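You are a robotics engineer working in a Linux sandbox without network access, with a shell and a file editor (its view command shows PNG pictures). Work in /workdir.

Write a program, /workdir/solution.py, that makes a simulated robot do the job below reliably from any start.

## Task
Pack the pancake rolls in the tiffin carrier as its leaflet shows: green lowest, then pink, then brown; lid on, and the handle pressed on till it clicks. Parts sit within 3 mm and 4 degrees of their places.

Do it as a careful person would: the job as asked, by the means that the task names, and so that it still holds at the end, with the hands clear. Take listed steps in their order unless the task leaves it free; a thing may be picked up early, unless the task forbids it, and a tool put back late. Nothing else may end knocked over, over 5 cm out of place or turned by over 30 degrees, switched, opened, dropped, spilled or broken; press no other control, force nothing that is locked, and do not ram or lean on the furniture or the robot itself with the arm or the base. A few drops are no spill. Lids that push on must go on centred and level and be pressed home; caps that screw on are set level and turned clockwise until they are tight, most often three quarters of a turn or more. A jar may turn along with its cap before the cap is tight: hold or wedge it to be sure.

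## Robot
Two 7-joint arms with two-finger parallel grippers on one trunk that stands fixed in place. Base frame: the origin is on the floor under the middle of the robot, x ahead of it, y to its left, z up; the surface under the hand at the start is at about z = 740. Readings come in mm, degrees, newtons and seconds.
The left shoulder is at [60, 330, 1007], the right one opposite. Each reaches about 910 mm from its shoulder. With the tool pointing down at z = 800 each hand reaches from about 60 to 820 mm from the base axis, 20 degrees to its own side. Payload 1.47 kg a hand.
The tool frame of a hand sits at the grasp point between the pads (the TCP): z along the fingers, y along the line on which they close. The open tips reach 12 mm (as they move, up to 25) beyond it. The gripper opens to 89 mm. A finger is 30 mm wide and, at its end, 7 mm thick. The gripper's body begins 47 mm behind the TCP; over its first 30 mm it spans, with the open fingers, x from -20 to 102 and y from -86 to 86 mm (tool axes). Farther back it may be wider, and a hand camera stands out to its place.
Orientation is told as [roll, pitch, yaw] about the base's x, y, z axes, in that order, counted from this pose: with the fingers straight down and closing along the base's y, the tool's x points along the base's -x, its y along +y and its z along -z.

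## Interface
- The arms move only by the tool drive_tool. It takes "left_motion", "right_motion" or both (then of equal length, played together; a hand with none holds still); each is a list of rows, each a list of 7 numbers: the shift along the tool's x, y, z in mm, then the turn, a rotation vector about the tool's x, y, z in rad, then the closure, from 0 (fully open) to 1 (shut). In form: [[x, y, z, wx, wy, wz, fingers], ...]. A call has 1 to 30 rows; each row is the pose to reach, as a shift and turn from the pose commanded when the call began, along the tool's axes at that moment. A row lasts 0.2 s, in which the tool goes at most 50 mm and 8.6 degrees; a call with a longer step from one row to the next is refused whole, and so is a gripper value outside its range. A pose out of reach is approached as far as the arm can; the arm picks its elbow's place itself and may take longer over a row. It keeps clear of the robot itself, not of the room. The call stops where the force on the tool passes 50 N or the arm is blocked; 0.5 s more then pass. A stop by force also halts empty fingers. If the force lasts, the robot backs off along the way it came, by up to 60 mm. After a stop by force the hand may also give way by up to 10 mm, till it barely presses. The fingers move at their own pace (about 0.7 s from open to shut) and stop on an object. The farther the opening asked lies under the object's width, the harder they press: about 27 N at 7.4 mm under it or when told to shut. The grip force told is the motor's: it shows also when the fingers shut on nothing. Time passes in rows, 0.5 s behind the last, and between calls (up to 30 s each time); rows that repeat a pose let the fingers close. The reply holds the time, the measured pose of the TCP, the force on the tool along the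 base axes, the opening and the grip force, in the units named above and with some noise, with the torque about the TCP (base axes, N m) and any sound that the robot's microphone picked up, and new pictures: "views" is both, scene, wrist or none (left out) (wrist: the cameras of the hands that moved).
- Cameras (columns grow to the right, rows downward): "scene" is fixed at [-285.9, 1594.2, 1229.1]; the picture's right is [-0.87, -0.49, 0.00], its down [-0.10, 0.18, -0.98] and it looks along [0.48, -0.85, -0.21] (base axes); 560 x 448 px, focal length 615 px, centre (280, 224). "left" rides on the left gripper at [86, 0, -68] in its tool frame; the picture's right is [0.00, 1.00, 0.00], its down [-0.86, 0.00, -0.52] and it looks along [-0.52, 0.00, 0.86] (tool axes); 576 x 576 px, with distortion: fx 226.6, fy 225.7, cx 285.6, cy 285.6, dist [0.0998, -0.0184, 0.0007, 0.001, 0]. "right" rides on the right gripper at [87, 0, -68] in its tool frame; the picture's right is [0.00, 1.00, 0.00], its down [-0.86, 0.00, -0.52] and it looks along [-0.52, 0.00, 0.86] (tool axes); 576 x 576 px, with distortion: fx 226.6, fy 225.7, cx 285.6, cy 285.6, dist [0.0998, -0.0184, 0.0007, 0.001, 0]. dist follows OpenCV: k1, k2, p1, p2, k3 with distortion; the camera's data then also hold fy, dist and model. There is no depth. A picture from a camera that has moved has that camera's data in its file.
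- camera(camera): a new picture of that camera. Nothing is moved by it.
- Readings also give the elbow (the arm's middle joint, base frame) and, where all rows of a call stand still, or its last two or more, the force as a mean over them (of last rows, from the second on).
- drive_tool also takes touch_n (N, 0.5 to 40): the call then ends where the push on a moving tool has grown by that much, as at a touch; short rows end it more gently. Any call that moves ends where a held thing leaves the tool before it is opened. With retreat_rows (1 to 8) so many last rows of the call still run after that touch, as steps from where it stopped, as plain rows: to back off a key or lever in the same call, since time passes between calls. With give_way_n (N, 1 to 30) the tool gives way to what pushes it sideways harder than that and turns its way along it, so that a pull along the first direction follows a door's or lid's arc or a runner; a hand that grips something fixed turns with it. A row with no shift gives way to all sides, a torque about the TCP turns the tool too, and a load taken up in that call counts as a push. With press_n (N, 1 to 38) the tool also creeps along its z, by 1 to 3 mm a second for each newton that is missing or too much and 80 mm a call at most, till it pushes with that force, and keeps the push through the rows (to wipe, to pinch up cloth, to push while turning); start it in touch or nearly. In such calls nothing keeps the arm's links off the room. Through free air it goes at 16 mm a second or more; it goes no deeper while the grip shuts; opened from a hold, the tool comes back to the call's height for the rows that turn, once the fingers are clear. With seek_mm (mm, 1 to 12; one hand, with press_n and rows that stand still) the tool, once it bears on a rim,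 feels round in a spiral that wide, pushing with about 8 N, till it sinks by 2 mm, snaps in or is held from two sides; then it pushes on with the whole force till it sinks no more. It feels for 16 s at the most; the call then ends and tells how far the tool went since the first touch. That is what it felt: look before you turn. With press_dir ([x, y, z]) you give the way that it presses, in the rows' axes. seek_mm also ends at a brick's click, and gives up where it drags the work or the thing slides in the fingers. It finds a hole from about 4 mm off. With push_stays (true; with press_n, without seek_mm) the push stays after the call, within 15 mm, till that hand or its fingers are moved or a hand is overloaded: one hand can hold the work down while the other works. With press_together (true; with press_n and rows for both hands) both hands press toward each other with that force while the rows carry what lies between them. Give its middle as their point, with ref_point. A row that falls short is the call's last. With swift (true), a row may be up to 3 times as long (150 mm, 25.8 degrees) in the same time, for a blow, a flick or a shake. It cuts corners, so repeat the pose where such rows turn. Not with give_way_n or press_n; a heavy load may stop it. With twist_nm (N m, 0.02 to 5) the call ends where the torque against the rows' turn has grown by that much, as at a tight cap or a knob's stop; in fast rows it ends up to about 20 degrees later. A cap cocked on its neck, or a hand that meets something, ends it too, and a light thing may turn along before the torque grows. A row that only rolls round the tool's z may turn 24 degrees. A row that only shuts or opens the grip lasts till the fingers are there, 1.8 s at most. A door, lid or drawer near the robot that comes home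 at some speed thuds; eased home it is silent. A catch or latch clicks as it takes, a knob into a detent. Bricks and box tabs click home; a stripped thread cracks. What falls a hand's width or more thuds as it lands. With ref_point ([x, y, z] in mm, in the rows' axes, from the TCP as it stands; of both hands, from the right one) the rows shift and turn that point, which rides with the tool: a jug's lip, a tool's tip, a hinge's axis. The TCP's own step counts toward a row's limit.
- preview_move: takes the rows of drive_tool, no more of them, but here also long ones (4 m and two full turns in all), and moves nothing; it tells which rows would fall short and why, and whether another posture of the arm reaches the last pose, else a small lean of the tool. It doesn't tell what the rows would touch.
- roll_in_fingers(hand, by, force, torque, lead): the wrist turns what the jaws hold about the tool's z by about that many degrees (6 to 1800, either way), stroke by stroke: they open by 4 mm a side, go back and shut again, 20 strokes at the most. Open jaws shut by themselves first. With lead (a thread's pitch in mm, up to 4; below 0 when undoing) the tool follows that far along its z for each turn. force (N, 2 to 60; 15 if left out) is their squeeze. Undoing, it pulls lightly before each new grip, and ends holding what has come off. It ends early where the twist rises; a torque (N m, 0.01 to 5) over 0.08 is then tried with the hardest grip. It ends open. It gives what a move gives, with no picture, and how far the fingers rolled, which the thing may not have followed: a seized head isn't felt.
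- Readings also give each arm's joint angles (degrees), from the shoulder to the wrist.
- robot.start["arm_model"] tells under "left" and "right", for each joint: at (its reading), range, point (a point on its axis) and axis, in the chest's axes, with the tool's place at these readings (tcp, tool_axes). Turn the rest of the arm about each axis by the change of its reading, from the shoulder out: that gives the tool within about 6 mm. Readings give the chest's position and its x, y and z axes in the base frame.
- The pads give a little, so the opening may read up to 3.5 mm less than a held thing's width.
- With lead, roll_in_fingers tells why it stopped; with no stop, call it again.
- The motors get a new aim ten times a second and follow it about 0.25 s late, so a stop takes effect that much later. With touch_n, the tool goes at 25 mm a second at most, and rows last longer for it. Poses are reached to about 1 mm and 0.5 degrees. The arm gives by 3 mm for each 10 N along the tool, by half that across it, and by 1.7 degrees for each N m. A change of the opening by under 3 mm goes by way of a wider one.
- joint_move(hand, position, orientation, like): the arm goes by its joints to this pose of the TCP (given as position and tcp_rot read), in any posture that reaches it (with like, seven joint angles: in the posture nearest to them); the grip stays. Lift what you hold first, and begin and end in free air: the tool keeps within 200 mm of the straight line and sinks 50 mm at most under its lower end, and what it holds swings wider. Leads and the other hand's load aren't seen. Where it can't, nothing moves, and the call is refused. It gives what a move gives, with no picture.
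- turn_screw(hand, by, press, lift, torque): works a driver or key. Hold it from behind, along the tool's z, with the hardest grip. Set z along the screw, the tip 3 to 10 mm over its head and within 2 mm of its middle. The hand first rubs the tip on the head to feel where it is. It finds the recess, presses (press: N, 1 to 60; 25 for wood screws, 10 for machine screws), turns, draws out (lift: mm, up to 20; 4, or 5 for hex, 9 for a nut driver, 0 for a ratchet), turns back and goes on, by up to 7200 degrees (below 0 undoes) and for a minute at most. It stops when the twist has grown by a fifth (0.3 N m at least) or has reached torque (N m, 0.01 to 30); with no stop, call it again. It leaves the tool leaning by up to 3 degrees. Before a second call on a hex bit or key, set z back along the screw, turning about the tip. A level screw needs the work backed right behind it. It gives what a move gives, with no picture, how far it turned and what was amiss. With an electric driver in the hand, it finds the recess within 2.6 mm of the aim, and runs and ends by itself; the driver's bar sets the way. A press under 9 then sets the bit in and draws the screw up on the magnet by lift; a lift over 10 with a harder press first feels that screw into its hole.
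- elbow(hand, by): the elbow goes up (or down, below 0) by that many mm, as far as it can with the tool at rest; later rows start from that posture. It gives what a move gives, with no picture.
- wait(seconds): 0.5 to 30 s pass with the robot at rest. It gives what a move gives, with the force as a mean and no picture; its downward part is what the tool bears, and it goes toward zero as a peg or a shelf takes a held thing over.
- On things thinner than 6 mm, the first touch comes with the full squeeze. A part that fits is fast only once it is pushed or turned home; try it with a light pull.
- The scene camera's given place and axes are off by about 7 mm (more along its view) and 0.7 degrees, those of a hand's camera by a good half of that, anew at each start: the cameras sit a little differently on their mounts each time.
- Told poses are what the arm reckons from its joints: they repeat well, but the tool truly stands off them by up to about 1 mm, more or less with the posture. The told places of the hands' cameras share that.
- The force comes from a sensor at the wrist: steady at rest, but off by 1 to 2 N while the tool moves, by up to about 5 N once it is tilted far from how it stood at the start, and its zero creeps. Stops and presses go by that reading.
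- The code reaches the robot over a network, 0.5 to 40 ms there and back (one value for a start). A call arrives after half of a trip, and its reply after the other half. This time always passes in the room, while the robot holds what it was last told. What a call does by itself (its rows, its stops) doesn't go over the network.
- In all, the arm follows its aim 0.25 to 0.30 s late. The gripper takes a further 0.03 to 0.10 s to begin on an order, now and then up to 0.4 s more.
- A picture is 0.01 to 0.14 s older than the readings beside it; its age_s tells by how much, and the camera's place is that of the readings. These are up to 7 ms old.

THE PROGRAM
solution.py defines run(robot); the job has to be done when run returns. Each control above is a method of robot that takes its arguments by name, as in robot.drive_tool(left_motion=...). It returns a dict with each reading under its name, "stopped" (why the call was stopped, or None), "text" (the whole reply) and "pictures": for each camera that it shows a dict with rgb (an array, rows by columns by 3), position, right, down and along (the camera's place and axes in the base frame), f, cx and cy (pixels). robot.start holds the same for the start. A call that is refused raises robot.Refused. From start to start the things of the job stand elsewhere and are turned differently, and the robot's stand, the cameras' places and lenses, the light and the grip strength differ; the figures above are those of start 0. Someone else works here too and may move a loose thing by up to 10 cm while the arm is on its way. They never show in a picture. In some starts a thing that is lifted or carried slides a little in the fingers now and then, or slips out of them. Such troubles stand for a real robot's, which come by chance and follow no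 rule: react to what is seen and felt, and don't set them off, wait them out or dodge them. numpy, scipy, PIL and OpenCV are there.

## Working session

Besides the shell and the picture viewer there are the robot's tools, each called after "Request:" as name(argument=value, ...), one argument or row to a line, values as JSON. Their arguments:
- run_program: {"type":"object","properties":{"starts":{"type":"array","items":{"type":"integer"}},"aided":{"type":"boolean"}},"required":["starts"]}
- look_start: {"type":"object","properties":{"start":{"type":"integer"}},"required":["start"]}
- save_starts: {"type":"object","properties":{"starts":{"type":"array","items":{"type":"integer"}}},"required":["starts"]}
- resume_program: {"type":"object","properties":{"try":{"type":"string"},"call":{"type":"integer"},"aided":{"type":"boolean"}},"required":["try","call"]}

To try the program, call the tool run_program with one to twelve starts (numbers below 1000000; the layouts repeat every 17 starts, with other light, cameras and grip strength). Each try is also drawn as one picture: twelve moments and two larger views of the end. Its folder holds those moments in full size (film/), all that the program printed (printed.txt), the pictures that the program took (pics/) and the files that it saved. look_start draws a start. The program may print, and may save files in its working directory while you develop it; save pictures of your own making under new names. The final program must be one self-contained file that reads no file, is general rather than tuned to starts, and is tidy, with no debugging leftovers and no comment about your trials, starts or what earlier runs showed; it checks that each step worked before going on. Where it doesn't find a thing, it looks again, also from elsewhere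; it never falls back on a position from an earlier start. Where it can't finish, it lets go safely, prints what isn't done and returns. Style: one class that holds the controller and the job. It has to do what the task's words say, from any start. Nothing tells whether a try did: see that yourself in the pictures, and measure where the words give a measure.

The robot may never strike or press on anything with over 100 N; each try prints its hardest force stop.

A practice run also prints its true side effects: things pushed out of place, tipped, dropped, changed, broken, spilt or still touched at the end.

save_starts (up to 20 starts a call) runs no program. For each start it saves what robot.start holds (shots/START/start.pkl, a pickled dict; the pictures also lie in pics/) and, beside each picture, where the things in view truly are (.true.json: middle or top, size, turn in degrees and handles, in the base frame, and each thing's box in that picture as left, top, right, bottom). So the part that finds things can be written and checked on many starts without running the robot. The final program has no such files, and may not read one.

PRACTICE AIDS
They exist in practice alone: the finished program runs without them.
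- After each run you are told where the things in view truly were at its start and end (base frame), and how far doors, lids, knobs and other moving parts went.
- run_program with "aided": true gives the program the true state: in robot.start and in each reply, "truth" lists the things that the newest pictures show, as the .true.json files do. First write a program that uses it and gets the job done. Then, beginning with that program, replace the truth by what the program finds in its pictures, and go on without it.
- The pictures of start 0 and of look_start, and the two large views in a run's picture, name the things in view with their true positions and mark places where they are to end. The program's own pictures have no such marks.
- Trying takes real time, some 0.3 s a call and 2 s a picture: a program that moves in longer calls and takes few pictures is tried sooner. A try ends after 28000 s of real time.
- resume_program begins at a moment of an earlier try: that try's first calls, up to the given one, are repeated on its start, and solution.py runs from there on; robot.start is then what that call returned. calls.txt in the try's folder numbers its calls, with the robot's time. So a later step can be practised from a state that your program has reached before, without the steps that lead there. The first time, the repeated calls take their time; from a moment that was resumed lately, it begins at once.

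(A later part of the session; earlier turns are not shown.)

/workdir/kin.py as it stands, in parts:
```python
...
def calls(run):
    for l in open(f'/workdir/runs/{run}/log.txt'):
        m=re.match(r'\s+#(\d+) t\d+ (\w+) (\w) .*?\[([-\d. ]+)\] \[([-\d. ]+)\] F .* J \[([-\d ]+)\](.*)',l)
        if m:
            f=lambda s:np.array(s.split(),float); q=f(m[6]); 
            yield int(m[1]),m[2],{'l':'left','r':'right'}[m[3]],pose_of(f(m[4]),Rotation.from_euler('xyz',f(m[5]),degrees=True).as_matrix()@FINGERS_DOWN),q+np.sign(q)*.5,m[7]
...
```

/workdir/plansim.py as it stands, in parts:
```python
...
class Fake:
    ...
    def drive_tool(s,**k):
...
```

```bash
cd /workdir && export OMP_NUM_THREADS=1 OPENBLAS_NUM_THREADS=1 && python st.py '016_start*' | head -20; python st.py '014_start*' | head -8; python st.py '013_start*' | head -6; cat runs/016_start15/printed.txt | head -20; cat exp.py | head -60; cat extra.py
```

```text
016_start14 r25.3/0.6>0.8 r24.3/2.3>1.9 r24.8/1.8>1.6 r24.8/1.4>1.4 r24.8/1.2>1.5 l24.8/1.9>1.4 r24.8/1.1>1.4 r24.8/1.8>2.1 l24.8/1.7>1.3
016_start15 l24.8/0.9>1.2 r24.8/1.7>1.8 r24.8/1.7>1.9 r24.0/2.2>2.2 l24.8/1.9>1.6 r24.8/1.6>2.2 r24.0/0.6>1.2 r24.0/0.5>0.9
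016_start2 r24.4/2.5>1.9 r24.1/2.5>1.9 r24.4/1.2>1.2 l24.8/1.2>1.3 r24.1/2.0>2.2 r24.4/2.1>2.4 r24.8/1.0>1.6 l24.8/0.8>1.0 l24.4/2.4>1.9 r23.7/2.6>3.0
016_start26 r24.8/0.9>0.1 r24.8/1.4>1.7 r24.8/1.5>1.1 l24.5/0.9>2.0 r24.8/1.3>1.2 r24.5/0.9>1.0 r24.8/1.5>1.3 r24.8/1.7>1.6 r24.8/1.2>0.8 r25.2/1.1>1.0
016_start3 
016_start5 r24.8/1.4>1.4 r23.9/1.4>1.8 l24.8/2.2>1.9 r24.8/1.4>1.9 r24.8/1.1>0.4 l24.8/1.8>1.7 r24.8/1.8>1.1 r24.8/1.7>1.9 l24.8/1.4>1.6
016_start6 r24.8/1.6>1.6 r24.8/1.7>1.9 r24.8/1.8>1.6 l24.8/1.9>2.1 r24.8/1.8>1.1 r24.8/1.0>1.6 r24.8/1.5>1.2 l24.8/1.9>1.5 r24.8/0.4>0.4
016_start8 l24.8/1.8>1.8 r24.0/2.1>2.5 r24.3/1.6>1.5 r25.1/1.1>1.1 r24.8/1.2>2.0 r24.0/2.8>2.6 r24.8/1.6>1.8 r24.0/2.1>2.5
start n relx endx dx rely endy drop lean tilt touch
[[  2.  379.   40.1  40.7   0.6  -0.7  -0.3   0.8   9.9   0.7   0. ]
 [  2.  334.   40.5  40.   -0.5   0.1   2.5   2.4  15.1   1.4   0. ]
 [  6.  431.   39.9  41.6   1.7   0.1   1.3   3.7  15.1   0.7   0. ]
 [  2.  401.   40.6  42.3   1.7  -0.2   2.5   4.5  17.9   1.3   0. ]
 [ 26.  144.   40.5  42.4   1.9   0.5   0.4   5.4  13.4  24.2   0. ]
 [ 26.  387.   39.6  40.9   1.3  -1.3  -1.9   5.6  14.2  16.8   0. ]
 [  5.  326.   40.4  42.4   2.   -0.2  -0.5   5.8  16.2  23.2   0. ]
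 [ 14.  226.   40.2  41.5   1.3  -0.4   0.3   5.8  13.5  26.8   0. ]
 [  5.  143.   40.2  41.5   1.3  -0.6  -1.3   5.9  13.   28.5   0. ]
 [  8.  336.   40.3  40.7   0.4   0.5   2.7   5.9  14.7  11.2   0. ]
 [  8.  139.   40.3  41.2   0.9   0.1  -0.    6.   13.4  26.6   0. ]
014_start0 l25.0/1.2>1.7 r24.6/1.8>1.6 l24.6/1.1>0.9 r25.0/1.6>1.4
014_start12 l24.9/1.7>1.6 r24.9/2.0>1.8
014_start2 
014_start4 l24.8/1.5>1.5 l24.8/1.5>1.3 r24.8/2.2>1.5 l23.9/2.3>1.8 r24.8/1.5>0.7 r24.5/1.1>1.8 r24.8/1.4>1.5 l24.8/1.3>0.7 l24.8/2.4>2.6 l25.1/2.0>1.0
014_start5 r24.8/1.8>1.2 r24.4/1.5>0.1 r24.4/1.9>2.0 l24.8/1.8>2.1 r24.8/1.2>1.2 r23.9/2.1>1.9 l24.8/1.9>1.2 r23.9/1.3>2.4
014_start9 r24.6/1.4>1.6 r25.4/1.1>1.4 l25.0/1.7>1.9 r25.0/1.1>1.1 r25.0/1.0>0.0 r25.4/1.3>0.0 r25.4/1.8>1.9 l25.0/1.7>1.9 r25.0/1.7>1.8
start n relx endx dx rely endy drop lean tilt touch
[[  4.  358.   39.9  40.3   0.4  -0.2   1.6   4.4  16.7   2.    0. ]
013_start0 l25.0/2.6>1.9 r25.0/2.3>2.1 l24.6/1.7>1.2
013_start1 l24.9/1.2>1.8 r24.9/2.2>2.0 l24.9/2.3>2.2 l24.9/1.2>0.7
013_start10 r24.8/2.4>1.7 r24.4/2.3>2.5 l24.8/1.1>1.5
013_start13 l25.2/1.6>1.7 r24.7/1.7>1.4 r24.4/2.1>2.0
013_start3 l24.9/2.4>2.1 r24.9/2.7>0.1 l24.9/2.1>1.7 l25.2/0.9>1.8
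start n relx endx dx rely endy drop lean tilt touch
Once more: the fingers missed the pink.
Once more: the fingers missed the pink.
Once more: the fingers missed the pink.
Once more: the pink has left the hand.
Once more: something has been moved at the pink.
Once more: the fingers missed the pink.
Once more: the fingers missed the pink.
Once more: the fingers met something beside the pink.
Once more: the fingers missed the pink.
Not done: pink, tin, brown, lid, handle (no hand can take the pink).
import numpy as np, cv2, pickle
from scipy.spatial.transform import Rotation as Rot
R0=np.diag([-1.,1.,-1.])
def rot(roll=0,pitch=0,yaw=0): return Rot.from_euler('xyz',[roll,pitch,yaw],degrees=True).as_matrix()@R0
class B:
    def __init__(s,robot):
        s.r=robot; s.last=robot.start; s.cmd={}; s.grip={}; s.n=0; s.truth={}
        for h in('left','right'):
            s.cmd[h]=s.pose(h); s.grip[h]=0. if s.last[h+'_grip_force']<1 else 1.
    def pose(s,h): return np.array(s.last[h+'_position'],float),rot(*s.last[h+'_tcp_rot'])
    def move(s,h,p=None,R=None,g=None,step=45,astep=8,hold=0,**kw):
        p0,Q=s.cmd[h]
        p=p0 if p is None else np.array(p,float); R=Q if R is None else R
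        if g is not None: s.grip[h]=g
        rv=Rot.from_matrix(Q.T@R).as_rotvec()
        n=int(max(1,np.ceil(np.linalg.norm(p-p0)/step),np.ceil(np.degrees(np.linalg.norm(rv))/astep)))
        P=[(p0+(p-p0)*i/n,Q@Rot.from_rotvec(rv*i/n).as_matrix()) for i in range(1,n+1)]+[(p,R)]*hold
        for k in range(0,len(P),30):
            a,A=s.cmd[h]
            rows=[[*map(float,A.T@(q-a)),*map(float,Rot.from_matrix(A.T@M).as_rotvec()),float(s.grip[h])] for q,M in P[k:k+30]]
            s.last=s.r.drive_tool(**{h+'_motion':rows},**kw)
            s.cmd[h]=P[k:k+30][-1]
            if s.last['stopped'] or np.linalg.norm(s.pose(h)[0]-s.cmd[h][0])>4 or 'press_n' in kw:
                s.cmd[h]=s.pose(h); break
        return s.last
    def show(s,h,tag=''):
        L=s.last
        print(tag,'t',L['time'],L[h+'_position'],L[h+'_tcp_rot'],'F',L[h+'_ft_force'],'w',L[h+'_grip_width'],L[h+'_grip_force'],[l[:150] for l in L['text'].split(chr(10)) if not l.startswith(('left_','right_','left joints','right joints','chest','time','truth'))] or '')
    def pic(s,h,name):
        r=s.r.camera(camera=h); p=r['pictures'][h]
        pickle.dump(dict(pic=p,truth=r.get('truth'),pose=s.pose(h) if h!='scene' else None,w=s.last.get(h+'_grip_width')),open(f'{name}.pkl','wb'))
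        return r
def ax(d): d=np.radians(d); return np.array([np.cos(d),np.sin(d),0])
Z=np.array([0,0,1.])
def tip(w): return np.sqrt(55**2-(w/2-9)**2)-29.8
def G(w): return 1-w/89
def att(az,th=0,ph=0): return Rot.from_euler('ZXY',[az+180,ph,th],degrees=True).as_matrix()@R0
def tr(b,*names):
    for t in b.r.camera(camera='scene')['truth']:
        if any(n in t['name'] for n in names): print('    ',t['name'],t['centre'],t['yaw'],t['tilt'],t['foot_top_z'])
def tin(b,c,foot,n):
    h='left'; F=np.array([485,60,0.])
    R=att(45,15); g=np.array([*c,789-24])+69.5*ax(135)-R[:,2]*tip(3)
    b.move(h,g+Z*70,R,g=G(24),hold=1); b.pic(h,n+'a'); b.move(h,g,step=20,hold=1); b.move(h,g=1,hold=2); b.show(h,'grip')
    b.move(h,g+Z*40,step=10); b.move(h,g+Z*200,step=30,hold=2); b.show(h,'lift'); b.pic(h,n+'b'); tr(b,'tin')
    R=att(94,15); g=F+Z*(foot+21)+69.5*ax(184)-R[:,2]*tip(3)
    b.move(h,g+Z*(944-foot),R,step=30); b.move(h,g+Z*(890-foot),step=15,hold=2); b.pic(h,n+'c'); tr(b,'tin')
    b.move(h,g+Z*(872-foot),step=5,touch_n=5); b.show(h,'in'); b.pic(h,n+'d')
    b.move(h,g-Z*8,step=5,touch_n=5); b.show(h,'down'); print(g); tr(b,'tin','frame')
    b.move(h,g=G(18),hold=1); b.move(h,g+Z*(944-foot)); tr(b,'tin','frame')

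def tr(b,*names,near=(485,60)):
    print('    ',[(t['name'][:12],*map(int,t['centre']),int(t['yaw']),t['tilt'],*map(int,t['foot_top_z'])) for t in b.r.camera(camera=b.eye)['truth'] if np.hypot(*(np.array(t['centre'][:2])-near[:2]))<70 and 'tray' not in t['name']])
def roll(b,h,c,az,bed,ph,foot,n,w=25.8,sh=2,th=25):
    b.eye=h
    R=att(az,th,ph); c=np.array(c,float); g=c-R[:,2]*(tip(27)-2)
    b.move(h,[*g[:2],970],R,g=G(42)); b.move(h,g+Z*40); b.move(h,g,step=15,hold=1)
    b.move(h,g=G(w),hold=2); b.show(h,'grip')
    b.move(h,[*g[:2],970],step=30,hold=2); b.show(h,'up'); b.pic(h,n+'a'); tr(b,near=c)
    R=att(4,th,ph); c=np.array([485,58,foot+4+12+3.])+ax(93)*(42-sh)*bed; g=c-R[:,2]*(tip(27)-2)
def extra(p):
    p.work_with('left')
    for pos,az,t in (([560,250,1050],0,60),([620,200,1130],-20,70),([560,120,960],-10,60)):
        p.move(pose_of(pos,attitude(az,0,t))); p.look()
    p.park()
```

```bash
cd /workdir && cat > gs.py <<'E'
import glob,re,sys,numpy as np
R=[]
for d in sorted(sum((glob.glob(f'runs/{a}') for a in sys.argv[1:]),[])):
    try: L=open(d+'/log.txt').read().splitlines()
    except: continue
    T={int(l.split()[0]):float(l.split()[1]) for l in open(d+'/calls.txt') if l[0].isdigit()}
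    prev=None
    for l in L:
        m=re.match(r' +#(\d+) t\d+ drive (\w) (\d+) .* w (\S+) (\S+) J \[[^]]*\](.*)',l)
        if not m: continue
        n,h,rows,w,f=int(m[1]),m[2],int(m[3]),float(m[4]),float(m[5])
        if prev and prev[0]==h and 33<prev[1]<38 and w<27 and rows==2: R.append((round(T[n]-T[n-1],1),w,f,prev[1],d[5:],n,m[6][:60]))
        prev=(h,w)
for r in sorted(R): print(*r)
E
python gs.py '01[3456]_start*' | awk '{printf "%s | ", $0} NR%3==0{print ""}'
```

```text
1.1 24.0 0.5 35.5 016_start15 430   | 1.1 24.0 0.6 35.5 016_start15 355   | 1.1 24.0 2.1 35.6 016_start8 326   | 
1.1 24.0 2.2 35.5 016_start15 183   | 1.1 24.3 1.6 35.6 016_start8 150   | 1.1 24.4 1.2 36.0 016_start2 163   | 
1.1 24.4 2.1 35.6 013_start13 160   | 1.1 24.5 0.1 36.4 016_start26 158   | 1.1 24.6 1.4 35.5 014_start9 112   | 
1.1 24.8 0.0 35.5 016_start6 579   | 1.1 24.8 0.0 35.5 016_start6 594   | 1.1 24.8 0.9 36.0 016_start15 79   | 
1.1 24.8 1.0 36.0 016_start2 324   | 1.1 24.8 1.1 36.0 013_start10 156   | 1.1 24.8 1.2 35.9 016_start8 234   | 
1.1 24.8 1.2 36.0 016_start2 228   | 1.1 24.8 1.4 36.0 014_start4 271   | 1.1 24.8 1.4 36.0 016_start5 109   | 
1.1 24.8 1.5 35.3 016_start26 171   | 1.1 24.8 1.5 35.6 014_start4 79   | 1.1 24.8 1.5 36.0 016_start6 334   | 
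1.1 24.8 1.6 35.5 016_start15 261   | 1.1 24.8 1.7 36.0 016_start14 367   | 1.1 24.8 1.7 36.0 016_start26 353   | 
1.1 24.8 1.8 35.5 016_start6 242   | 1.1 24.8 1.8 35.9 016_start8 103   | 1.1 24.8 1.8 36.0 016_start14 156   | 
1.1 24.8 1.8 36.0 016_start5 248   | 1.1 24.8 1.9 36.0 014_start5 293   | 1.1 24.8 1.9 36.0 016_start15 235   | 
1.1 24.8 1.9 36.0 016_start6 213   | 1.1 24.8 2.2 36.0 016_start5 153   | 1.1 24.8 2.4 35.6 014_start4 348   | 
1.1 24.9 1.7 35.9 014_start12 159  ['stops so far: 1, the hardest at 53 N'] | 1.1 24.9 2.2 35.9 013_start1 145   | 1.1 25.0 1.1 35.9 014_start9 205   | 
1.1 25.0 1.2 35.9 014_start0 113   | 1.1 25.0 1.7 35.9 014_start9 325   | 1.1 25.0 2.3 35.5 013_start0 129   | 
1.1 25.4 1.8 35.9 014_start9 299   | 1.2 23.6 0.0 35.5 013_start1 126   | 1.2 24.4 1.5 35.6 014_start5 135   | 
1.2 24.5 0.0 35.5 016_start6 472   | 1.2 24.5 0.1 35.5 016_start15 410   | 1.2 24.5 0.1 35.5 016_start6 376   | 
1.2 24.5 0.1 35.5 016_start6 457   | 1.2 24.5 0.1 35.5 016_start6 539   | 1.2 24.6 1.7 35.5 013_start0 152   | 
1.2 24.7 1.7 35.6 013_start13 131   | 1.2 24.8 0.0 35.5 016_start15 307   | 1.2 24.8 0.0 35.5 016_start15 330   | 
1.2 24.8 0.0 35.5 016_start15 394   | 1.2 24.8 0.0 35.5 016_start6 647   | 1.2 24.8 0.1 35.5 016_start6 395   | 
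1.2 24.8 0.1 35.5 016_start6 609   | 1.2 24.8 0.4 35.5 016_start6 508   | 1.2 24.8 1.0 36.5 016_start6 274   | 
1.2 24.8 1.2 36.0 014_start5 248   | 1.2 24.8 1.3 36.0 014_start4 328   | 1.2 24.8 1.4 36.0 016_start14 212   | 
1.2 24.8 1.4 36.0 016_start26 133   | 1.2 24.8 1.4 36.0 016_start5 203   | 1.2 24.8 1.4 36.0 016_start5 349   | 
1.2 24.8 1.5 36.0 014_start4 128   | 1.2 24.8 1.5 36.4 016_start26 297   | 1.2 24.8 1.6 35.9 016_start8 309   | 
1.2 24.8 1.6 36.0 016_start6 106   | 1.2 24.8 1.7 35.5 016_start15 134   | 1.2 24.8 1.8 35.6 016_start5 298   | 
1.2 24.8 1.8 36.0 014_start5 113   | 1.2 24.8 1.8 36.0 014_start5 191   | 1.2 24.8 1.8 36.5 016_start6 161   | 
1.2 24.8 1.9 36.0 016_start14 262   | 1.2 24.8 1.9 36.0 016_start6 419   | 1.2 24.8 2.2 35.6 014_start4 153   | 
1.2 24.8 2.4 35.6 013_start10 111   | 1.2 24.9 1.2 35.9 013_start1 79   | 1.2 24.9 2.1 35.6 013_start3 155   | 
1.2 24.9 2.4 36.1 013_start3 103   | 1.2 24.9 2.7 35.6 013_start3 129   | 1.2 25.0 1.6 35.9 014_start0 214   | 
1.2 25.0 1.7 35.9 014_start9 377   | 1.2 25.0 2.6 35.9 013_start0 107   | 1.2 25.2 0.9 36.4 013_start3 177   | 
1.2 25.2 1.6 35.9 013_start13 105   | 1.2 25.4 1.1 35.1 014_start9 134   | 1.2 25.4 1.3 35.9 014_start9 277   | 
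1.3 23.9 2.1 35.6 014_start5 269   | 1.3 23.9 2.3 35.6 014_start4 176   | 1.3 24.0 2.8 35.6 016_start8 254   | 
1.3 24.1 2.0 35.6 016_start2 249   | 1.3 24.1 2.5 35.6 016_start2 137   | 1.3 24.3 2.3 35.5 016_start14 138   | 
1.3 24.4 2.1 35.6 016_start2 269   | 1.3 24.4 2.4 35.6 016_start2 390   | 1.3 24.5 1.1 35.6 014_start4 247   | 
1.3 24.6 1.8 35.5 014_start0 137   | 1.3 25.0 1.7 35.9 014_start9 156   | 1.4 23.7 2.6 35.6 016_start2 416   | 
1.4 23.9 1.3 35.6 014_start5 342   | 1.4 23.9 1.4 35.6 016_start5 132   | 1.4 24.0 2.1 35.6 016_start8 130   | 
1.4 24.4 1.9 35.6 014_start5 169   | 1.4 24.4 2.5 35.6 016_start2 115   | 1.4 24.8 0.0 35.5 016_start6 562   | 
1.4 24.9 2.0 35.9 014_start12 186  ['stops so far: 1, the hardest at 53 N'] | 1.5 24.8 1.8 35.5 016_start14 343   | 1.6 24.8 0.1 35.6 016_start26 400  ['stopped in row 2 (right hand): the held thing left the to | 
1.7 24.4 2.3 35.6 013_start10 132   | 1.7 24.8 0.7 35.6 016_start26 108  ['stopped in row 2 (right hand): the held thing left the to | 1.7 24.8 1.2 35.5 016_start14 238   | 
1.7 24.8 1.5 35.6 016_start26 272  ['stopped in row 2 (right hand): the held thing left the to | 1.7 24.8 1.6 35.5 016_start6 133  ['stopped in row 2 (right hand): the held thing left the to | 1.7 24.8 1.7 36.4 016_start5 316   | 
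1.7 25.0 1.0 35.5 014_start9 251   | 1.7 25.3 1.5 35.5 016_start14 112  ['stopped in row 2 (right hand): the held thing left the to | 1.7 25.3 2.4 35.5 016_start14 320  ['stopped in row 2 (right hand): the held thing left the to | 
1.8 18.8 10.9 36.5 016_start6 358   | 1.8 24.6 1.1 35.5 014_start0 160  ['stopped in row 2 (left hand): the held thing left the too | 1.8 24.8 0.6 35.6 016_start8 211  ['stopped in row 2 (right hand): the held thing left the to | 
1.8 24.8 1.9 35.6 016_start26 245  ['stopped in row 2 (right hand): the held thing left the to | 1.8 24.9 1.2 35.5 013_start1 188  ['stopped in row 2 (left hand): the held thing left the too | 1.8 25.1 2.0 35.3 014_start4 372  ['stopped in row 2 (left hand): the held thing left the too | 
1.8 25.2 1.3 35.6 016_start5 224  ['stopped in row 2 (right hand): the held thing left the to | 1.9 24.8 1.1 35.6 016_start26 374  ['stopped in row 2 (right hand): the held thing left the to | 1.9 24.8 1.5 35.6 014_start4 226  ['stopped in row 2 (right hand): the held thing left the to | 
1.9 24.9 2.3 35.5 013_start1 170   | 2.0 24.8 0.0 35.5 016_start15 287  ['stopped in row 2 (right hand): the held thing left the to | 2.0 26.8 0.1 35.5 014_start12 207  ['stops so far: 1, the hardest at 53 N', 'stopped in row 2  | 
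2.1 25.5 3.7 35.2 016_start15 157  ['stopped in row 2 (right hand): the held thing left the to | 
```

```bash
cd /workdir && cat > gs2.py <<'E'
import glob,re,sys,numpy as np
for d in sorted(sum((glob.glob(f'runs/{a}') for a in sys.argv[1:]),[])):
    L=open(d+'/log.txt').read().splitlines()
    T={int(l.split()[0]):float(l.split()[1]) for l in open(d+'/calls.txt') if l[0].isdigit()}
    H={'l':[],'r':[]}; print(d)
    for l in L:
        m=re.match(r' +#(\d+) t\d+ (\w+) (\w) (\d+) (\{.*\})? *\[([^]]*)\] \[([^]]*)\].* w (\S+) (\S+) J \[[^]]*\](.*)',l)
        if not m: continue
        n,k,h,rows,w,f=int(m[1]),m[2],m[3],int(m[4]),float(m[8]),float(m[9])
        if H[h] and 33<H[h][-1][0]<38 and w<27 and rows==2:
            print(' ',h,n,'dt %.1f'%(T[n]-T[n-1]),w,f,'LEFT' if 'left the' in m[10] else '    ','rot',m[7].split(),'|',' '.join('%s%s'%(a,b) for a,b in H[h][-7:]))
        H[h].append((w,'e' if k=='elbow' else 't' if m[5] else ''))
E
python gs2.py '016_start26' 016_start14 016_start6 016_start2 016_start5 | cut -c1-170
```

```text
runs/016_start14
  r 112 dt 1.7 25.3 1.5 LEFT rot ['-19.9', '23.4', '85.'] | 35.5e 35.5 35.5e 35.5 35.5e 35.5t 35.5t
  r 138 dt 1.3 24.3 2.3      rot ['16.4', '24.3', '176.7'] | 28.8 35.5 35.5e 35.5 35.5e 35.5t 35.5t
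  r 156 dt 1.1 24.8 1.8      rot ['0.1', '9.5', '-179.2'] | 29.1 29.1 29.1 29.1e 36.0 36.0t 36.0t
  r 212 dt 1.2 24.8 1.4      rot ['-16.8', '24.', '-147.5'] | 36.0 36.0e 36.0 36.0e 36.0 36.0t 36.0t
  r 238 dt 1.7 24.8 1.2      rot ['16.3', '24.', '109.5'] | 29.6 35.5 35.5e 35.5 35.5e 35.5t 35.5t
  l 262 dt 1.2 24.8 1.9      rot ['0.2', '10.', '125.1'] | 16.0 16.0e 36.0 36.0t 36.0e 36.0t 36.0t
  r 320 dt 1.7 25.3 2.4 LEFT rot ['-15.6', '18.3', '-138.5'] | 35.5 35.5e 35.5 35.5e 35.5 35.5t 35.5t
  r 343 dt 1.5 24.8 1.8      rot ['15.3', '9.5', '-153.4'] | 29.6e 35.5 35.5e 35.5 35.5e 35.5t 35.5t
  l 367 dt 1.1 24.8 1.7      rot ['-0.3', '10.4', '136.3'] | 16.0e 16.0 36.0 36.0e 36.0 36.0t 36.0t
runs/016_start2
  r 115 dt 1.4 24.4 2.5      rot ['-16.4', '23.8', '-142.8'] | 35.6 35.6e 35.6 35.6e 35.6 35.6t 35.6t
  r 137 dt 1.3 24.1 2.5      rot ['16.2', '24.5', '100.5'] | 36.0 36.0e 36.0 36.0e 36.0 36.0t 35.6t
  r 163 dt 1.1 24.4 1.2      rot ['7.1', '9.9', '-89.1'] | 36.0 36.0e 36.0 36.0t 36.0e 36.0t 36.0t
  l 228 dt 1.1 24.8 1.2      rot ['-16.9', '24.', '-172.4'] | 36.0e 36.0 36.0e 36.0 36.0e 36.0t 36.0t
  r 249 dt 1.3 24.1 2.0      rot ['16.6', '24.', '102.6'] | 29.6 29.6e 29.6 35.6 35.6e 35.6t 35.6t
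  r 269 dt 1.3 24.4 2.1      rot ['0.2', '9.7', '125.4'] | 29.6 29.6 29.6 35.6 35.6e 35.6t 35.6t
  r 324 dt 1.1 24.8 1.0      rot ['-14.7', '-0.1', '-177.5'] | 29.2e 29.2 36.0 36.4t 36.4e 36.0t 36.0t
  l 390 dt 1.3 24.4 2.4      rot ['17.6', '-0.2', '-161.9'] | 29.6 29.6 35.6 35.6e 35.6 35.6t 35.6t
  r 416 dt 1.4 23.7 2.6      rot ['0.2', '10.2', '-127.5'] | 35.6e 35.6 35.6e 35.6 35.6e 35.6t 35.6t
runs/016_start26
  r 108 dt 1.7 24.8 0.7 LEFT rot ['-16.7', '24.2', '-98.3'] | 35.6 35.6 35.6e 35.6 35.6e 35.6t 35.6t
  r 133 dt 1.2 24.8 1.4      rot ['16.6', '24.', '160.5'] | 36.0e 36.0 36.0e 36.0 36.0e 36.0t 36.0t
  r 158 dt 1.1 24.5 0.1      rot ['0.3', '19.2', '83.2'] | 36.4e 36.4 36.4e 36.4 36.4e 36.4t 36.4t
  r 171 dt 1.1 24.8 1.5      rot ['-0.1', '18.8', '83.'] | 35.3 35.3 35.3 35.3 35.3 35.3t 35.3t
  r 245 dt 1.8 24.8 1.9 LEFT rot ['-16.3', '23.7', '171.3'] | 29.5 29.5e 35.6 35.6t 35.6e 35.6t 35.6t
  r 272 dt 1.7 24.8 1.5 LEFT rot ['15.4', '18.3', '64.8'] | 35.6e 35.6 35.6e 35.6 35.6e 35.6t 35.6t
  r 297 dt 1.2 24.8 1.5      rot ['-0.2', '19.', '44.'] | 36.4e 36.4 36.4e 36.4 36.4e 36.4t 36.4t
  r 353 dt 1.1 24.8 1.7      rot ['-17.4', '30.', '-165.5'] | 36.0 36.0e 36.0 36.0e 36.0 36.0t 36.0t
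  r 374 dt 1.9 24.8 1.1 LEFT rot ['16.1', '18.2', '167.8'] | 35.6 35.6e 35.6 35.6e 35.6 35.6t 35.6t
  r 400 dt 1.6 24.8 0.1 LEFT rot ['0.3', '18.9', '111.5'] | 35.6 35.6e 35.6 35.6e 35.6 35.6t 35.6t
runs/016_start5
  r 109 dt 1.1 24.8 1.4      rot ['16.4', '23.9', '148.5'] | 88.8 88.8 36.0 36.0e 36.0 36.0t 36.0t
  r 132 dt 1.4 23.9 1.4      rot ['-17.1', '30.2', '165.2'] | 35.6 35.6e 35.6 35.6e 35.6 35.6t 35.6t
  l 153 dt 1.1 24.8 2.2      rot ['-0.2', '10.3', '177.7'] | 16.0 16.0e 16.0 16.0 36.0 36.0t 36.0t
  r 203 dt 1.2 24.8 1.4      rot ['-16.4', '24.2', '175.2'] | 36.0 36.0e 36.0 36.0e 36.0 36.0t 36.0t
  r 224 dt 1.8 25.2 1.3 LEFT rot ['16.4', '24.3', '93.2'] | 29.5 35.6 35.6e 35.6 35.6e 35.6t 35.6t
  l 248 dt 1.1 24.8 1.8      rot ['0.4', '10.1', '85.6'] | 16.0e 16.0 36.0 36.0e 36.0 36.0t 36.0t
  r 298 dt 1.2 24.8 1.8      rot ['15.5', '18.1', '-171.6'] | 28.8e 28.8 35.6 35.6e 35.6 35.6t 35.6t
  r 316 dt 1.7 24.8 1.7      rot ['-19.8', '23.6', '168.7'] | 24.4t 29.3 29.3 29.3 36.4 36.4t 36.4t
  l 349 dt 1.2 24.8 1.4      rot ['0.2', '19.2', '79.2'] | 36.0t 36.0 36.0 36.0 36.0 36.0t 36.0t
runs/016_start6
  r 106 dt 1.2 24.8 1.6      rot ['-16.5', '24.1', '-154.1'] | 88.8 36.0 36.0e 36.0 36.0e 36.0t 36.0t
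  r 133 dt 1.7 24.8 1.6 LEFT rot ['16.6', '24.', '127.6'] | 35.5 35.5e 35.5 35.5e 35.5 35.5t 35.5t
  r 161 dt 1.2 24.8 1.8      rot ['-0.1', '10.3', '176.1'] | 29.2 29.2 36.5 36.5e 36.5 36.5t 36.5t
  l 213 dt 1.1 24.8 1.9      rot ['16.1', '24.', '-112.7'] | 16.0 16.0 16.0 36.0 36.0e 36.0t 36.0t
  r 242 dt 1.1 24.8 1.8      rot ['16.6', '24.', '111.7'] | 28.8 28.8e 28.8 35.5 36.0e 36.0t 35.5t
  r 274 dt 1.2 24.8 1.0      rot ['-0.3', '9.9', '117.1'] | 36.5e 36.5 36.5e 36.5 36.5e 36.5t 36.5t
  r 334 dt 1.1 24.8 1.5      rot ['-15.6', '18.3', '-116.7'] | 36.0 36.0e 36.0 36.0e 36.0 36.0t 36.0t
  r 358 dt 1.8 18.8 10.9      rot ['16.1', '17.9', '175.5'] | 36.5 36.5e 36.5 36.5e 36.5 36.5t 36.5t
  r 376 dt 1.2 24.5 0.1      rot ['15.1', '-1.4', '170.2'] | 35.5 35.5e 35.5 35.5e 35.5 35.5t 35.5t
  r 395 dt 1.2 24.8 0.1      rot ['-15.2', '2.9', '169.5'] | 35.5e 35.5 35.5 35.5t 35.5e 35.5t 35.5t
  l 419 dt 1.2 24.8 1.9      rot ['-15.1', '0.1', '72.5'] | 36.0 36.0e 36.0 36.0e 36.0 36.0t 36.0t
  r 457 dt 1.2 24.5 0.1      rot ['0.', '18.8', '42.8'] | 35.5 35.5 35.5 35.5 35.5e 35.5t 35.5t
  r 472 dt 1.2 24.5 0.0      rot ['0.1', '18.8', '42.6'] | 35.5 35.5 35.5 35.5 35.5e 35.5t 35.5t
  r 508 dt 1.2 24.8 0.4      rot ['0.', '18.7', '42.9'] | 35.5 35.5e 35.5 35.5e 35.5 35.5t 35.5t
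  l 539 dt 1.2 24.5 0.1      rot ['7.1', '11.1', '171.2'] | 29.5 29.5e 35.5 35.5e 35.5 35.5t 35.5t
  r 562 dt 1.4 24.8 0.0      rot ['0.1', '17.3', '40.7'] | 35.5 35.5e 35.5 35.5e 35.5 35.5t 35.5t
  r 579 dt 1.1 24.8 0.0      rot ['-0.1', '18.9', '43.3'] | 35.5e 35.5 35.5 35.5 35.5e 35.5t 35.5t
  r 594 dt 1.1 24.8 0.0      rot ['0.1', '18.6', '43.2'] | 35.5 35.5 35.5 35.5 35.5e 35.5t 35.5t
  r 609 dt 1.2 24.8 0.1      rot ['0.', '18.9', '43.1'] | 35.5 35.5 35.5 35.5 35.5e 35.5t 35.5t
  r 647 dt 1.2 24.8 0.0      rot ['0.5', '18.8', '43.5'] | 35.5e 35.5 35.5e 35.5 35.5e 35.5t 35.5t
```

```bash
cd /workdir && cp solution.py dev_build.py && cat > solution.py <<'E'
import numpy as np
def run(robot):
    h='right'; S={'t':robot.start['time']}
    def go(*ws,**k):
        d=robot.drive_tool(**{h+'_motion':[[0,0,0,0,0,0,1-w/89] for w in ws]},**k)
        dt=d['time']-S['t']; S['t']=d['time']
        return '%.1f/%.1f(%.1f%s)'%(d[h+'_grip_width'],d[h+'_grip_force'],dt,'L' if d['stopped'] else '')
    V={'A':[[36]*2,[24.3]*2],
       'C':[[29.2]*2,[56]*2,[36]*2,[24.3]*2],
       'D':[[29.2]*2,[36]*2,list(np.linspace(35,24.3,12))+[24.3]],
       'E':[[29.2]*2,[24.3]*2],
       'B':[[29.2]*2,[36]*2,[24.3]*2]}
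    for n,v in V.items():
        for i in range(7):
            print(n,*[go(*ws) for ws in v])
E
```

```text
(no output)
```

Request:
resume_program(
  try="016_start26",
  call=107,
)

```text
start 26: the program ran to its end; ended at 323 s after 98 calls; force stops 0; side effects: rantang green1 is still touched; picture: runs/017_start26/film.png
truly, at the start (base frame, mm): carrier frame middle [680.0, 54.0, 830.0], turned -19.0 degrees; enamel tin middle [543.0, 280.0, 766.0], turned -135.0 degrees; green pancake roll middle [505.0, -298.0, 756.0], turned -97.0 degrees; green pancake roll middle [382.0, -154.0, 752.0], turned 89.0 degrees; green pancake roll middle [645.0, -207.0, 756.0], turned 154.0 degrees; enamel tin middle [543.0, 460.0, 766.0], turned -135.0 degrees; pink pancake roll middle [518.0, -163.0, 756.0], turned -2.0 degrees; pink pancake roll middle [351.0, -252.0, 752.0], turned -120.0 degrees; pink pancake roll middle [579.0, -467.0, 752.0], turned 44.0 degrees; enamel tin middle [717.0, 280.0, 766.0], turned -135.0 degrees; brown pancake roll middle [423.0, -68.0, 752.0], turned -17.0 degrees; brown pancake roll middle [578.0, -320.0, 756.0], turned 111.0 degrees; brown pancake roll middle [697.0, -311.0, 756.0], turned -156.0 degrees; enamel lid middle [717.0, 460.0, 762.0], turned -90.0 degrees; carrier handle middle [730.0, -171.0, 778.0], turned -93.0 degrees; white parts tray middle [618.0, -220.0, 746.0], turned -90.0 degrees
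truly, at the end (base frame, mm): carrier frame middle [680.0, 54.0, 830.0], turned -19.0 degrees; enamel tin middle [679.0, 55.0, 767.0], turned 161.0 degrees; green pancake roll middle [505.0, -298.0, 756.0], turned -97.0 degrees; green pancake roll middle [381.0, -153.0, 752.0], turned 88.0 degrees; green pancake roll middle [645.0, -207.0, 756.0], turned 154.0 degrees; enamel tin middle [543.0, 460.0, 766.0], turned -135.0 degrees; pink pancake roll middle [518.0, -163.0, 756.0], turned -2.0 degrees; pink pancake roll middle [351.0, -252.0, 752.0], turned -120.0 degrees; pink pancake roll middle [579.0, -467.0, 752.0], turned 44.0 degrees; enamel tin middle [717.0, 280.0, 766.0], turned -135.0 degrees; brown pancake roll middle [423.0, -68.0, 752.0], turned -17.0 degrees; brown pancake roll middle [578.0, -320.0, 756.0], turned 111.0 degrees; brown pancake roll middle [697.0, -311.0, 756.0], turned -156.0 degrees; enamel lid middle [717.0, 460.0, 762.0], turned -90.0 degrees; carrier handle middle [730.0, -171.0, 778.0], turned -93.0 degrees; white parts tray middle [618.0, -220.0, 746.0], turned -90.0 degrees
A 35.6/0.1(0.9) 25.2/0.7(1.8L)
A 36.0/0.1(1.1) 24.5/1.4(1.2)
A 35.6/0.0(1.1) 24.5/1.4(1.9L)
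A 36.0/0.1(1.1) 24.8/0.8(1.1)
A 35.6/0.2(1.2) 24.8/1.1(1.7L)
A 35.6/0.1(1.1) 24.8/0.2(1.8L)
A 35.6/0.1(1.1) 24.1/0.9(1.2)
C 29.2/0.1(1.3) 56.2/0.0(1.2) 36.0/0.1(1.1) 24.5/0.5(1.1)
C 29.2/0.0(1.2) 56.5/0.0(1.1) 36.4/0.1(1.3) 24.8/0.9(1.2)
C 29.5/0.1(0.9) 55.4/0.1(1.1) 35.6/0.1(1.2) 24.5/0.2(1.6L)
C 29.2/0.2(0.9) 56.5/0.0(1.3) 36.4/0.2(1.2) 24.5/0.1(1.1)
C 29.5/0.0(1.2) 55.4/0.0(1.3) 35.6/0.1(1.5) 24.8/0.6(1.2)
C 28.8/0.0(1.1) 55.4/0.1(1.3) 35.6/0.1(1.2) 24.8/0.2(1.1)
C 28.8/0.0(1.1) 55.4/0.1(1.2) 35.6/0.1(1.1) 24.1/0.9(1.1)
D 29.2/0.1(1.2) 36.0/0.1(1.1) 24.5/0.5(3.6)
D 29.5/0.0(0.9) 35.6/0.1(1.1) 24.8/0.6(4.7)
D 28.8/0.1(0.9) 35.6/0.2(1.2) 24.8/0.2(4.0)
D 28.8/0.1(1.2) 35.6/0.2(1.1) 24.5/0.3(3.8)
D 29.2/0.1(1.2) 36.4/0.1(1.1) 25.2/0.1(3.9)
D 28.8/0.1(1.2) 36.0/0.1(1.1) 25.2/0.4(3.4)
D 29.2/0.1(0.9) 36.0/0.0(1.1) 24.1/0.9(3.8)
E 28.8/0.1(1.1) 24.5/0.7(1.1)
E 29.2/0.1(1.2) 24.5/0.6(1.1)
E 29.2/0.0(1.1) 24.5/0.4(1.2)
E 29.5/0.0(0.9) 24.8/0.3(1.1)
E 28.8/0.1(1.2) 24.8/0.1(1.1)
E 28.8/0.1(1.2) 24.1/1.0(0.9)
E 29.2/0.1(1.1) 24.5/0.3(1.2)
B 29.2/0.1(1.1) 36.4/0.1(1.1) 24.5/0.5(1.2)
B 29.5/0.0(1.1) 35.6/0.1(1.2) 24.8/0.5(1.1)
B 29.5/0.0(0.9) 35.6/0.1(1.2) 24.8/0.7(1.1)
B 28.8/0.1(1.1) 35.6/0.0(1.2) 24.8/0.5(1.5)
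B 28.8/0.0(1.1) 36.0/0.0(1.2) 24.1/0.9(1.1)
B 29.2/0.1(1.1) 36.0/0.1(1.2) 24.5/0.4(1.1)
B 29.2/0.0(1.1) 36.4/0.1(1.2) 24.5/0.1(1.1)
```

```bash
cd /workdir && cat > solution.py <<'E'
import numpy as np
def run(robot):
    h='right'; S={'t':robot.start['time']}
    def go(*ws,**k):
        d=robot.drive_tool(**{h+'_motion':[[0,0,0,0,0,0,1-w/89] for w in ws]},**k)
        dt=d['time']-S['t']; S['t']=d['time']
        return '%.1f/%.1f(%.1f%s)'%(d[h+'_grip_width'],d[h+'_grip_force'],dt,'L' if d['stopped'] else '')
    V={'E':[[36]*2,[28.2]*2,[24.3]*2]}
    for n,v in V.items():
        for i in range(60):
            r=[go(*ws) for ws in v]
            print(r[1][:4],r[2],end=' | ' if i%6<5 else '\n')
E
```

```text
(no output)
```

Request:
resume_program(
  try="016_start26",
  call=107,
)

```text
start 26: the program ran to its end; ended at 396 s after 180 calls; force stops 0; side effects: rantang green1 is still touched; picture: runs/018_start26/film.png
truly, at the start (base frame, mm): carrier frame middle [680.0, 54.0, 830.0], turned -19.0 degrees; enamel tin middle [543.0, 280.0, 766.0], turned -135.0 degrees; green pancake roll middle [505.0, -298.0, 756.0], turned -97.0 degrees; green pancake roll middle [382.0, -154.0, 752.0], turned 89.0 degrees; green pancake roll middle [645.0, -207.0, 756.0], turned 154.0 degrees; enamel tin middle [543.0, 460.0, 766.0], turned -135.0 degrees; pink pancake roll middle [518.0, -163.0, 756.0], turned -2.0 degrees; pink pancake roll middle [351.0, -252.0, 752.0], turned -120.0 degrees; pink pancake roll middle [579.0, -467.0, 752.0], turned 44.0 degrees; enamel tin middle [717.0, 280.0, 766.0], turned -135.0 degrees; brown pancake roll middle [423.0, -68.0, 752.0], turned -17.0 degrees; brown pancake roll middle [578.0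, -320.0, 756.0], turned 111.0 degrees; brown pancake roll middle [697.0, -311.0, 756.0], turned -156.0 degrees; enamel lid middle [717.0, 460.0, 762.0], turned -90.0 degrees; carrier handle middle [730.0, -171.0, 778.0], turned -93.0 degrees; white parts tray middle [618.0, -220.0, 746.0], turned -90.0 degrees
truly, at the end (base frame, mm): carrier frame middle [680.0, 54.0, 830.0], turned -19.0 degrees; enamel tin middle [679.0, 55.0, 767.0], turned 161.0 degrees; green pancake roll middle [505.0, -298.0, 756.0], turned -97.0 degrees; green pancake roll middle [382.0, -151.0, 752.0], turned 88.0 degrees; green pancake roll middle [645.0, -207.0, 756.0], turned 154.0 degrees; enamel tin middle [543.0, 460.0, 766.0], turned -135.0 degrees; pink pancake roll middle [518.0, -163.0, 756.0], turned -2.0 degrees; pink pancake roll middle [351.0, -252.0, 752.0], turned -120.0 degrees; pink pancake roll middle [579.0, -467.0, 752.0], turned 44.0 degrees; enamel tin middle [717.0, 280.0, 766.0], turned -135.0 degrees; brown pancake roll middle [423.0, -68.0, 752.0], turned -17.0 degrees; brown pancake roll middle [578.0, -320.0, 756.0], turned 111.0 degrees; brown pancake roll middle [697.0, -311.0, 756.0], turned -156.0 degrees; enamel lid middle [717.0, 460.0, 762.0], turned -90.0 degrees; carrier handle middle [730.0, -171.0, 778.0], turned -93.0 degrees; white parts tray middle [618.0, -220.0, 746.0], turned -90.0 degrees
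27.7 25.2/1.8(1.6L) | 28.1 24.8/1.8(0.9) | 28.4 24.8/2.1(1.9L) | 28.4 24.8/1.5(1.1) | 28.1 24.5/1.7(0.9) | 28.4 24.8/1.5(0.9)
28.1 24.5/1.1(0.9) | 28.4 24.8/1.2(0.9) | 28.1 24.5/2.2(0.9) | 28.4 24.8/1.1(2.0L) | 28.4 24.5/1.8(1.9L) | 28.4 24.8/1.4(1.1)
27.7 24.5/1.8(0.9) | 28.4 24.8/1.4(1.1) | 27.7 24.5/1.6(0.9) | 28.4 24.8/1.3(1.1) | 27.7 24.5/1.9(1.0) | 28.4 25.2/1.0(1.2)
28.1 24.8/1.4(1.0) | 28.4 24.8/1.7(2.0L) | 28.4 24.8/1.3(1.2) | 27.7 24.5/1.6(1.0) | 28.4 24.8/1.4(1.2) | 28.1 24.5/1.4(0.9)
28.4 24.8/0.9(0.9) | 28.1 24.5/1.4(0.9) | 28.4 24.8/2.1(2.1L) | 28.4 24.8/1.3(1.1) | 27.7 24.5/1.4(0.9) | 28.4 25.2/1.2(1.1)
28.1 24.8/1.9(0.9) | 28.4 24.5/9.1(1.3) | 28.4 24.5/1.6(1.8L) | 28.4 24.8/0.5(0.9) | 27.7 25.6/0.0(1.8L) | 28.4 24.8/0.0(1.1)
27.7 24.8/0.2(0.9) | 28.1 24.1/1.1(0.9) | 28.1 24.5/0.5(0.9) | 28.4 24.5/0.2(1.1) | 28.4 24.5/0.4(1.1) | 28.4 24.8/0.2(1.2)
28.8 24.8/0.9(1.2) | 27.7 24.1/1.0(1.0) | 28.1 24.5/0.8(1.0) | 28.4 24.5/0.1(1.1) | 28.4 24.5/0.1(0.9) | 28.4 24.8/0.4(1.1)
28.8 24.8/0.4(0.9) | 27.7 24.1/0.4(0.9) | 28.1 24.5/0.3(0.9) | 28.1 24.5/0.6(0.9) | 28.4 24.5/0.3(1.2) | 28.4 24.8/0.4(1.2)
28.8 24.8/0.2(1.2) | 27.7 24.1/1.2(1.0) | 28.1 24.5/0.9(0.9) | 28.4 24.5/0.4(1.0) | 28.4 24.5/0.1(0.9) | 28.4 24.8/0.5(1.1)
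```

```bash
cd /workdir && cat > solution.py <<'E'
import numpy as np
def run(robot):
    h='right'; S={'t':robot.start['time']}
    def go(*ws,**k):
        d=robot.drive_tool(**{h+'_motion':[[0,0,0,0,0,0,1-w/89] for w in ws]},**k)
        dt=d['time']-S['t']; S['t']=d['time']
        return '%.1f/%.1f(%.1f%s)'%(d[h+'_grip_width'],d[h+'_grip_force'],dt,'L' if d['stopped'] else '')
    V={'E':[[36]*2,[25.5]*2,[22.3]*2]}
    for n,v in V.items():
        for i in range(36):
            r=[go(*ws) for ws in v]
            print(r[1],r[2],end=' | ' if i%4<3 else '\n')
E
```

```text
(no output)
```

Request:
resume_program(
  try="016_start26",
  call=107,
)

```text
start 26: the program ran to its end; ended at 313 s after 108 calls; force stops 0; side effects: rantang green1 is still touched; picture: runs/019_start26/film.png
truly, at the start (base frame, mm): carrier frame middle [680.0, 54.0, 830.0], turned -19.0 degrees; enamel tin middle [543.0, 280.0, 766.0], turned -135.0 degrees; green pancake roll middle [505.0, -298.0, 756.0], turned -97.0 degrees; green pancake roll middle [382.0, -154.0, 752.0], turned 89.0 degrees; green pancake roll middle [645.0, -207.0, 756.0], turned 154.0 degrees; enamel tin middle [543.0, 460.0, 766.0], turned -135.0 degrees; pink pancake roll middle [518.0, -163.0, 756.0], turned -2.0 degrees; pink pancake roll middle [351.0, -252.0, 752.0], turned -120.0 degrees; pink pancake roll middle [579.0, -467.0, 752.0], turned 44.0 degrees; enamel tin middle [717.0, 280.0, 766.0], turned -135.0 degrees; brown pancake roll middle [423.0, -68.0, 752.0], turned -17.0 degrees; brown pancake roll middle [578.0, -320.0, 756.0], turned 111.0 degrees; brown pancake roll middle [697.0, -311.0, 756.0], turned -156.0 degrees; enamel lid middle [717.0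, 460.0, 762.0], turned -90.0 degrees; carrier handle middle [730.0, -171.0, 778.0], turned -93.0 degrees; white parts tray middle [618.0, -220.0, 746.0], turned -90.0 degrees
truly, at the end (base frame, mm): carrier frame middle [680.0, 54.0, 830.0], turned -19.0 degrees; enamel tin middle [679.0, 55.0, 767.0], turned 161.0 degrees; green pancake roll middle [505.0, -298.0, 756.0], turned -97.0 degrees; green pancake roll middle [382.0, -151.0, 752.0], turned 88.0 degrees; green pancake roll middle [645.0, -207.0, 756.0], turned 154.0 degrees; enamel tin middle [543.0, 460.0, 766.0], turned -135.0 degrees; pink pancake roll middle [518.0, -163.0, 756.0], turned -2.0 degrees; pink pancake roll middle [351.0, -252.0, 752.0], turned -120.0 degrees; pink pancake roll middle [579.0, -467.0, 752.0], turned 44.0 degrees; enamel tin middle [717.0, 280.0, 766.0], turned -135.0 degrees; brown pancake roll middle [423.0, -68.0, 752.0], turned -17.0 degrees; brown pancake roll middle [578.0, -320.0, 756.0], turned 111.0 degrees; brown pancake roll middle [697.0, -311.0, 756.0], turned -156.0 degrees; enamel lid middle [717.0, 460.0, 762.0], turned -90.0 degrees; carrier handle middle [730.0, -171.0, 778.0], turned -93.0 degrees; white parts tray middle [618.0, -220.0, 746.0], turned -90.0 degrees
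25.9/1.0(1.7L) 23.8/2.9(1.1) | 25.6/1.1(1.1) 23.0/3.9(1.1) | 25.6/0.2(1.7L) 23.0/3.2(1.2) | 25.9/0.1(1.1) 23.0/2.8(1.2)
25.9/0.3(1.1) 23.0/2.7(1.2) | 25.9/0.4(1.2) 23.0/2.6(1.1) | 25.9/0.6(1.2) 23.0/2.1(1.1) | 25.9/0.3(1.2) 23.0/2.2(1.1)
25.9/0.4(1.2) 23.0/2.5(1.1) | 25.9/0.6(1.2) 23.0/2.3(0.9) | 25.9/0.3(1.1) 23.0/1.9(1.1) | 25.9/0.5(1.1) 23.0/2.5(1.1)
25.9/0.8(1.1) 23.0/2.1(1.1) | 25.9/0.4(1.1) 23.0/2.3(1.6) | 25.9/0.4(1.1) 23.0/2.4(1.2) | 25.9/0.1(1.1) 23.0/1.9(1.2)
25.9/0.0(1.1) 23.0/2.2(1.2) | 25.9/0.3(1.1) 23.0/2.2(1.2) | 25.9/0.7(1.2) 23.0/2.3(1.1) | 25.9/0.4(1.2) 23.0/2.5(1.1)
25.9/0.6(1.2) 23.0/2.5(1.1) | 25.9/0.3(1.2) 22.7/3.2(1.1) | 25.6/0.3(1.1) 22.7/3.2(0.9) | 25.6/0.3(1.1) 23.0/3.0(1.1)
25.9/0.5(1.1) 23.0/2.8(1.1) | 25.9/0.4(1.1) 23.0/2.2(1.1) | 25.9/0.4(1.1) 23.0/2.7(1.1) | 25.9/0.8(1.1) 23.0/2.9(1.2)
25.9/0.5(1.1) 23.0/2.9(1.2) | 25.9/0.3(1.1) 23.0/2.6(1.2) | 25.9/0.3(1.1) 23.0/2.8(1.2) | 25.9/0.4(1.2) 23.0/2.2(1.1)
25.9/0.2(1.2) 23.0/2.6(1.1) | 25.9/1.1(1.2) 22.7/3.1(1.1) | 25.6/0.0(1.2) 22.7/3.3(0.9) | 25.6/0.7(1.1) 23.0/2.5(0.9)
```

```bash
cd /workdir && cat > solution.py <<'E'
import numpy as np, time
def run(robot):
    h='right'; S={'t':robot.start['time']}
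    def rd(d):
        if h+'_grip_width' not in d: return str(list(d))
        dt=d['time']-S['t']; S['t']=d['time']
        return '%.1f/%.1f(%.1f%s)'%(d[h+'_grip_width'],d[h+'_grip_force'],dt,'L' if d['stopped'] else '')
    def go(*ws,dx=0,**k):
        return rd(robot.drive_tool(**{h+'_motion':[[dx,0,0,0,0,0,1-w/89] for w in ws]},**k))
    print(rd(robot.preview_move(right_motion=[[0,0,0,0,0,0,.6]])), rd(robot.camera(camera='right')))
    for i in range(24):
        print(go(36,36), go(25.5,dx=1.1), rd(robot.wait(seconds=0.5)),rd(robot.wait(seconds=0.5)), go(25.5,dx=-1.1))
E
```

```text
(no output)
```

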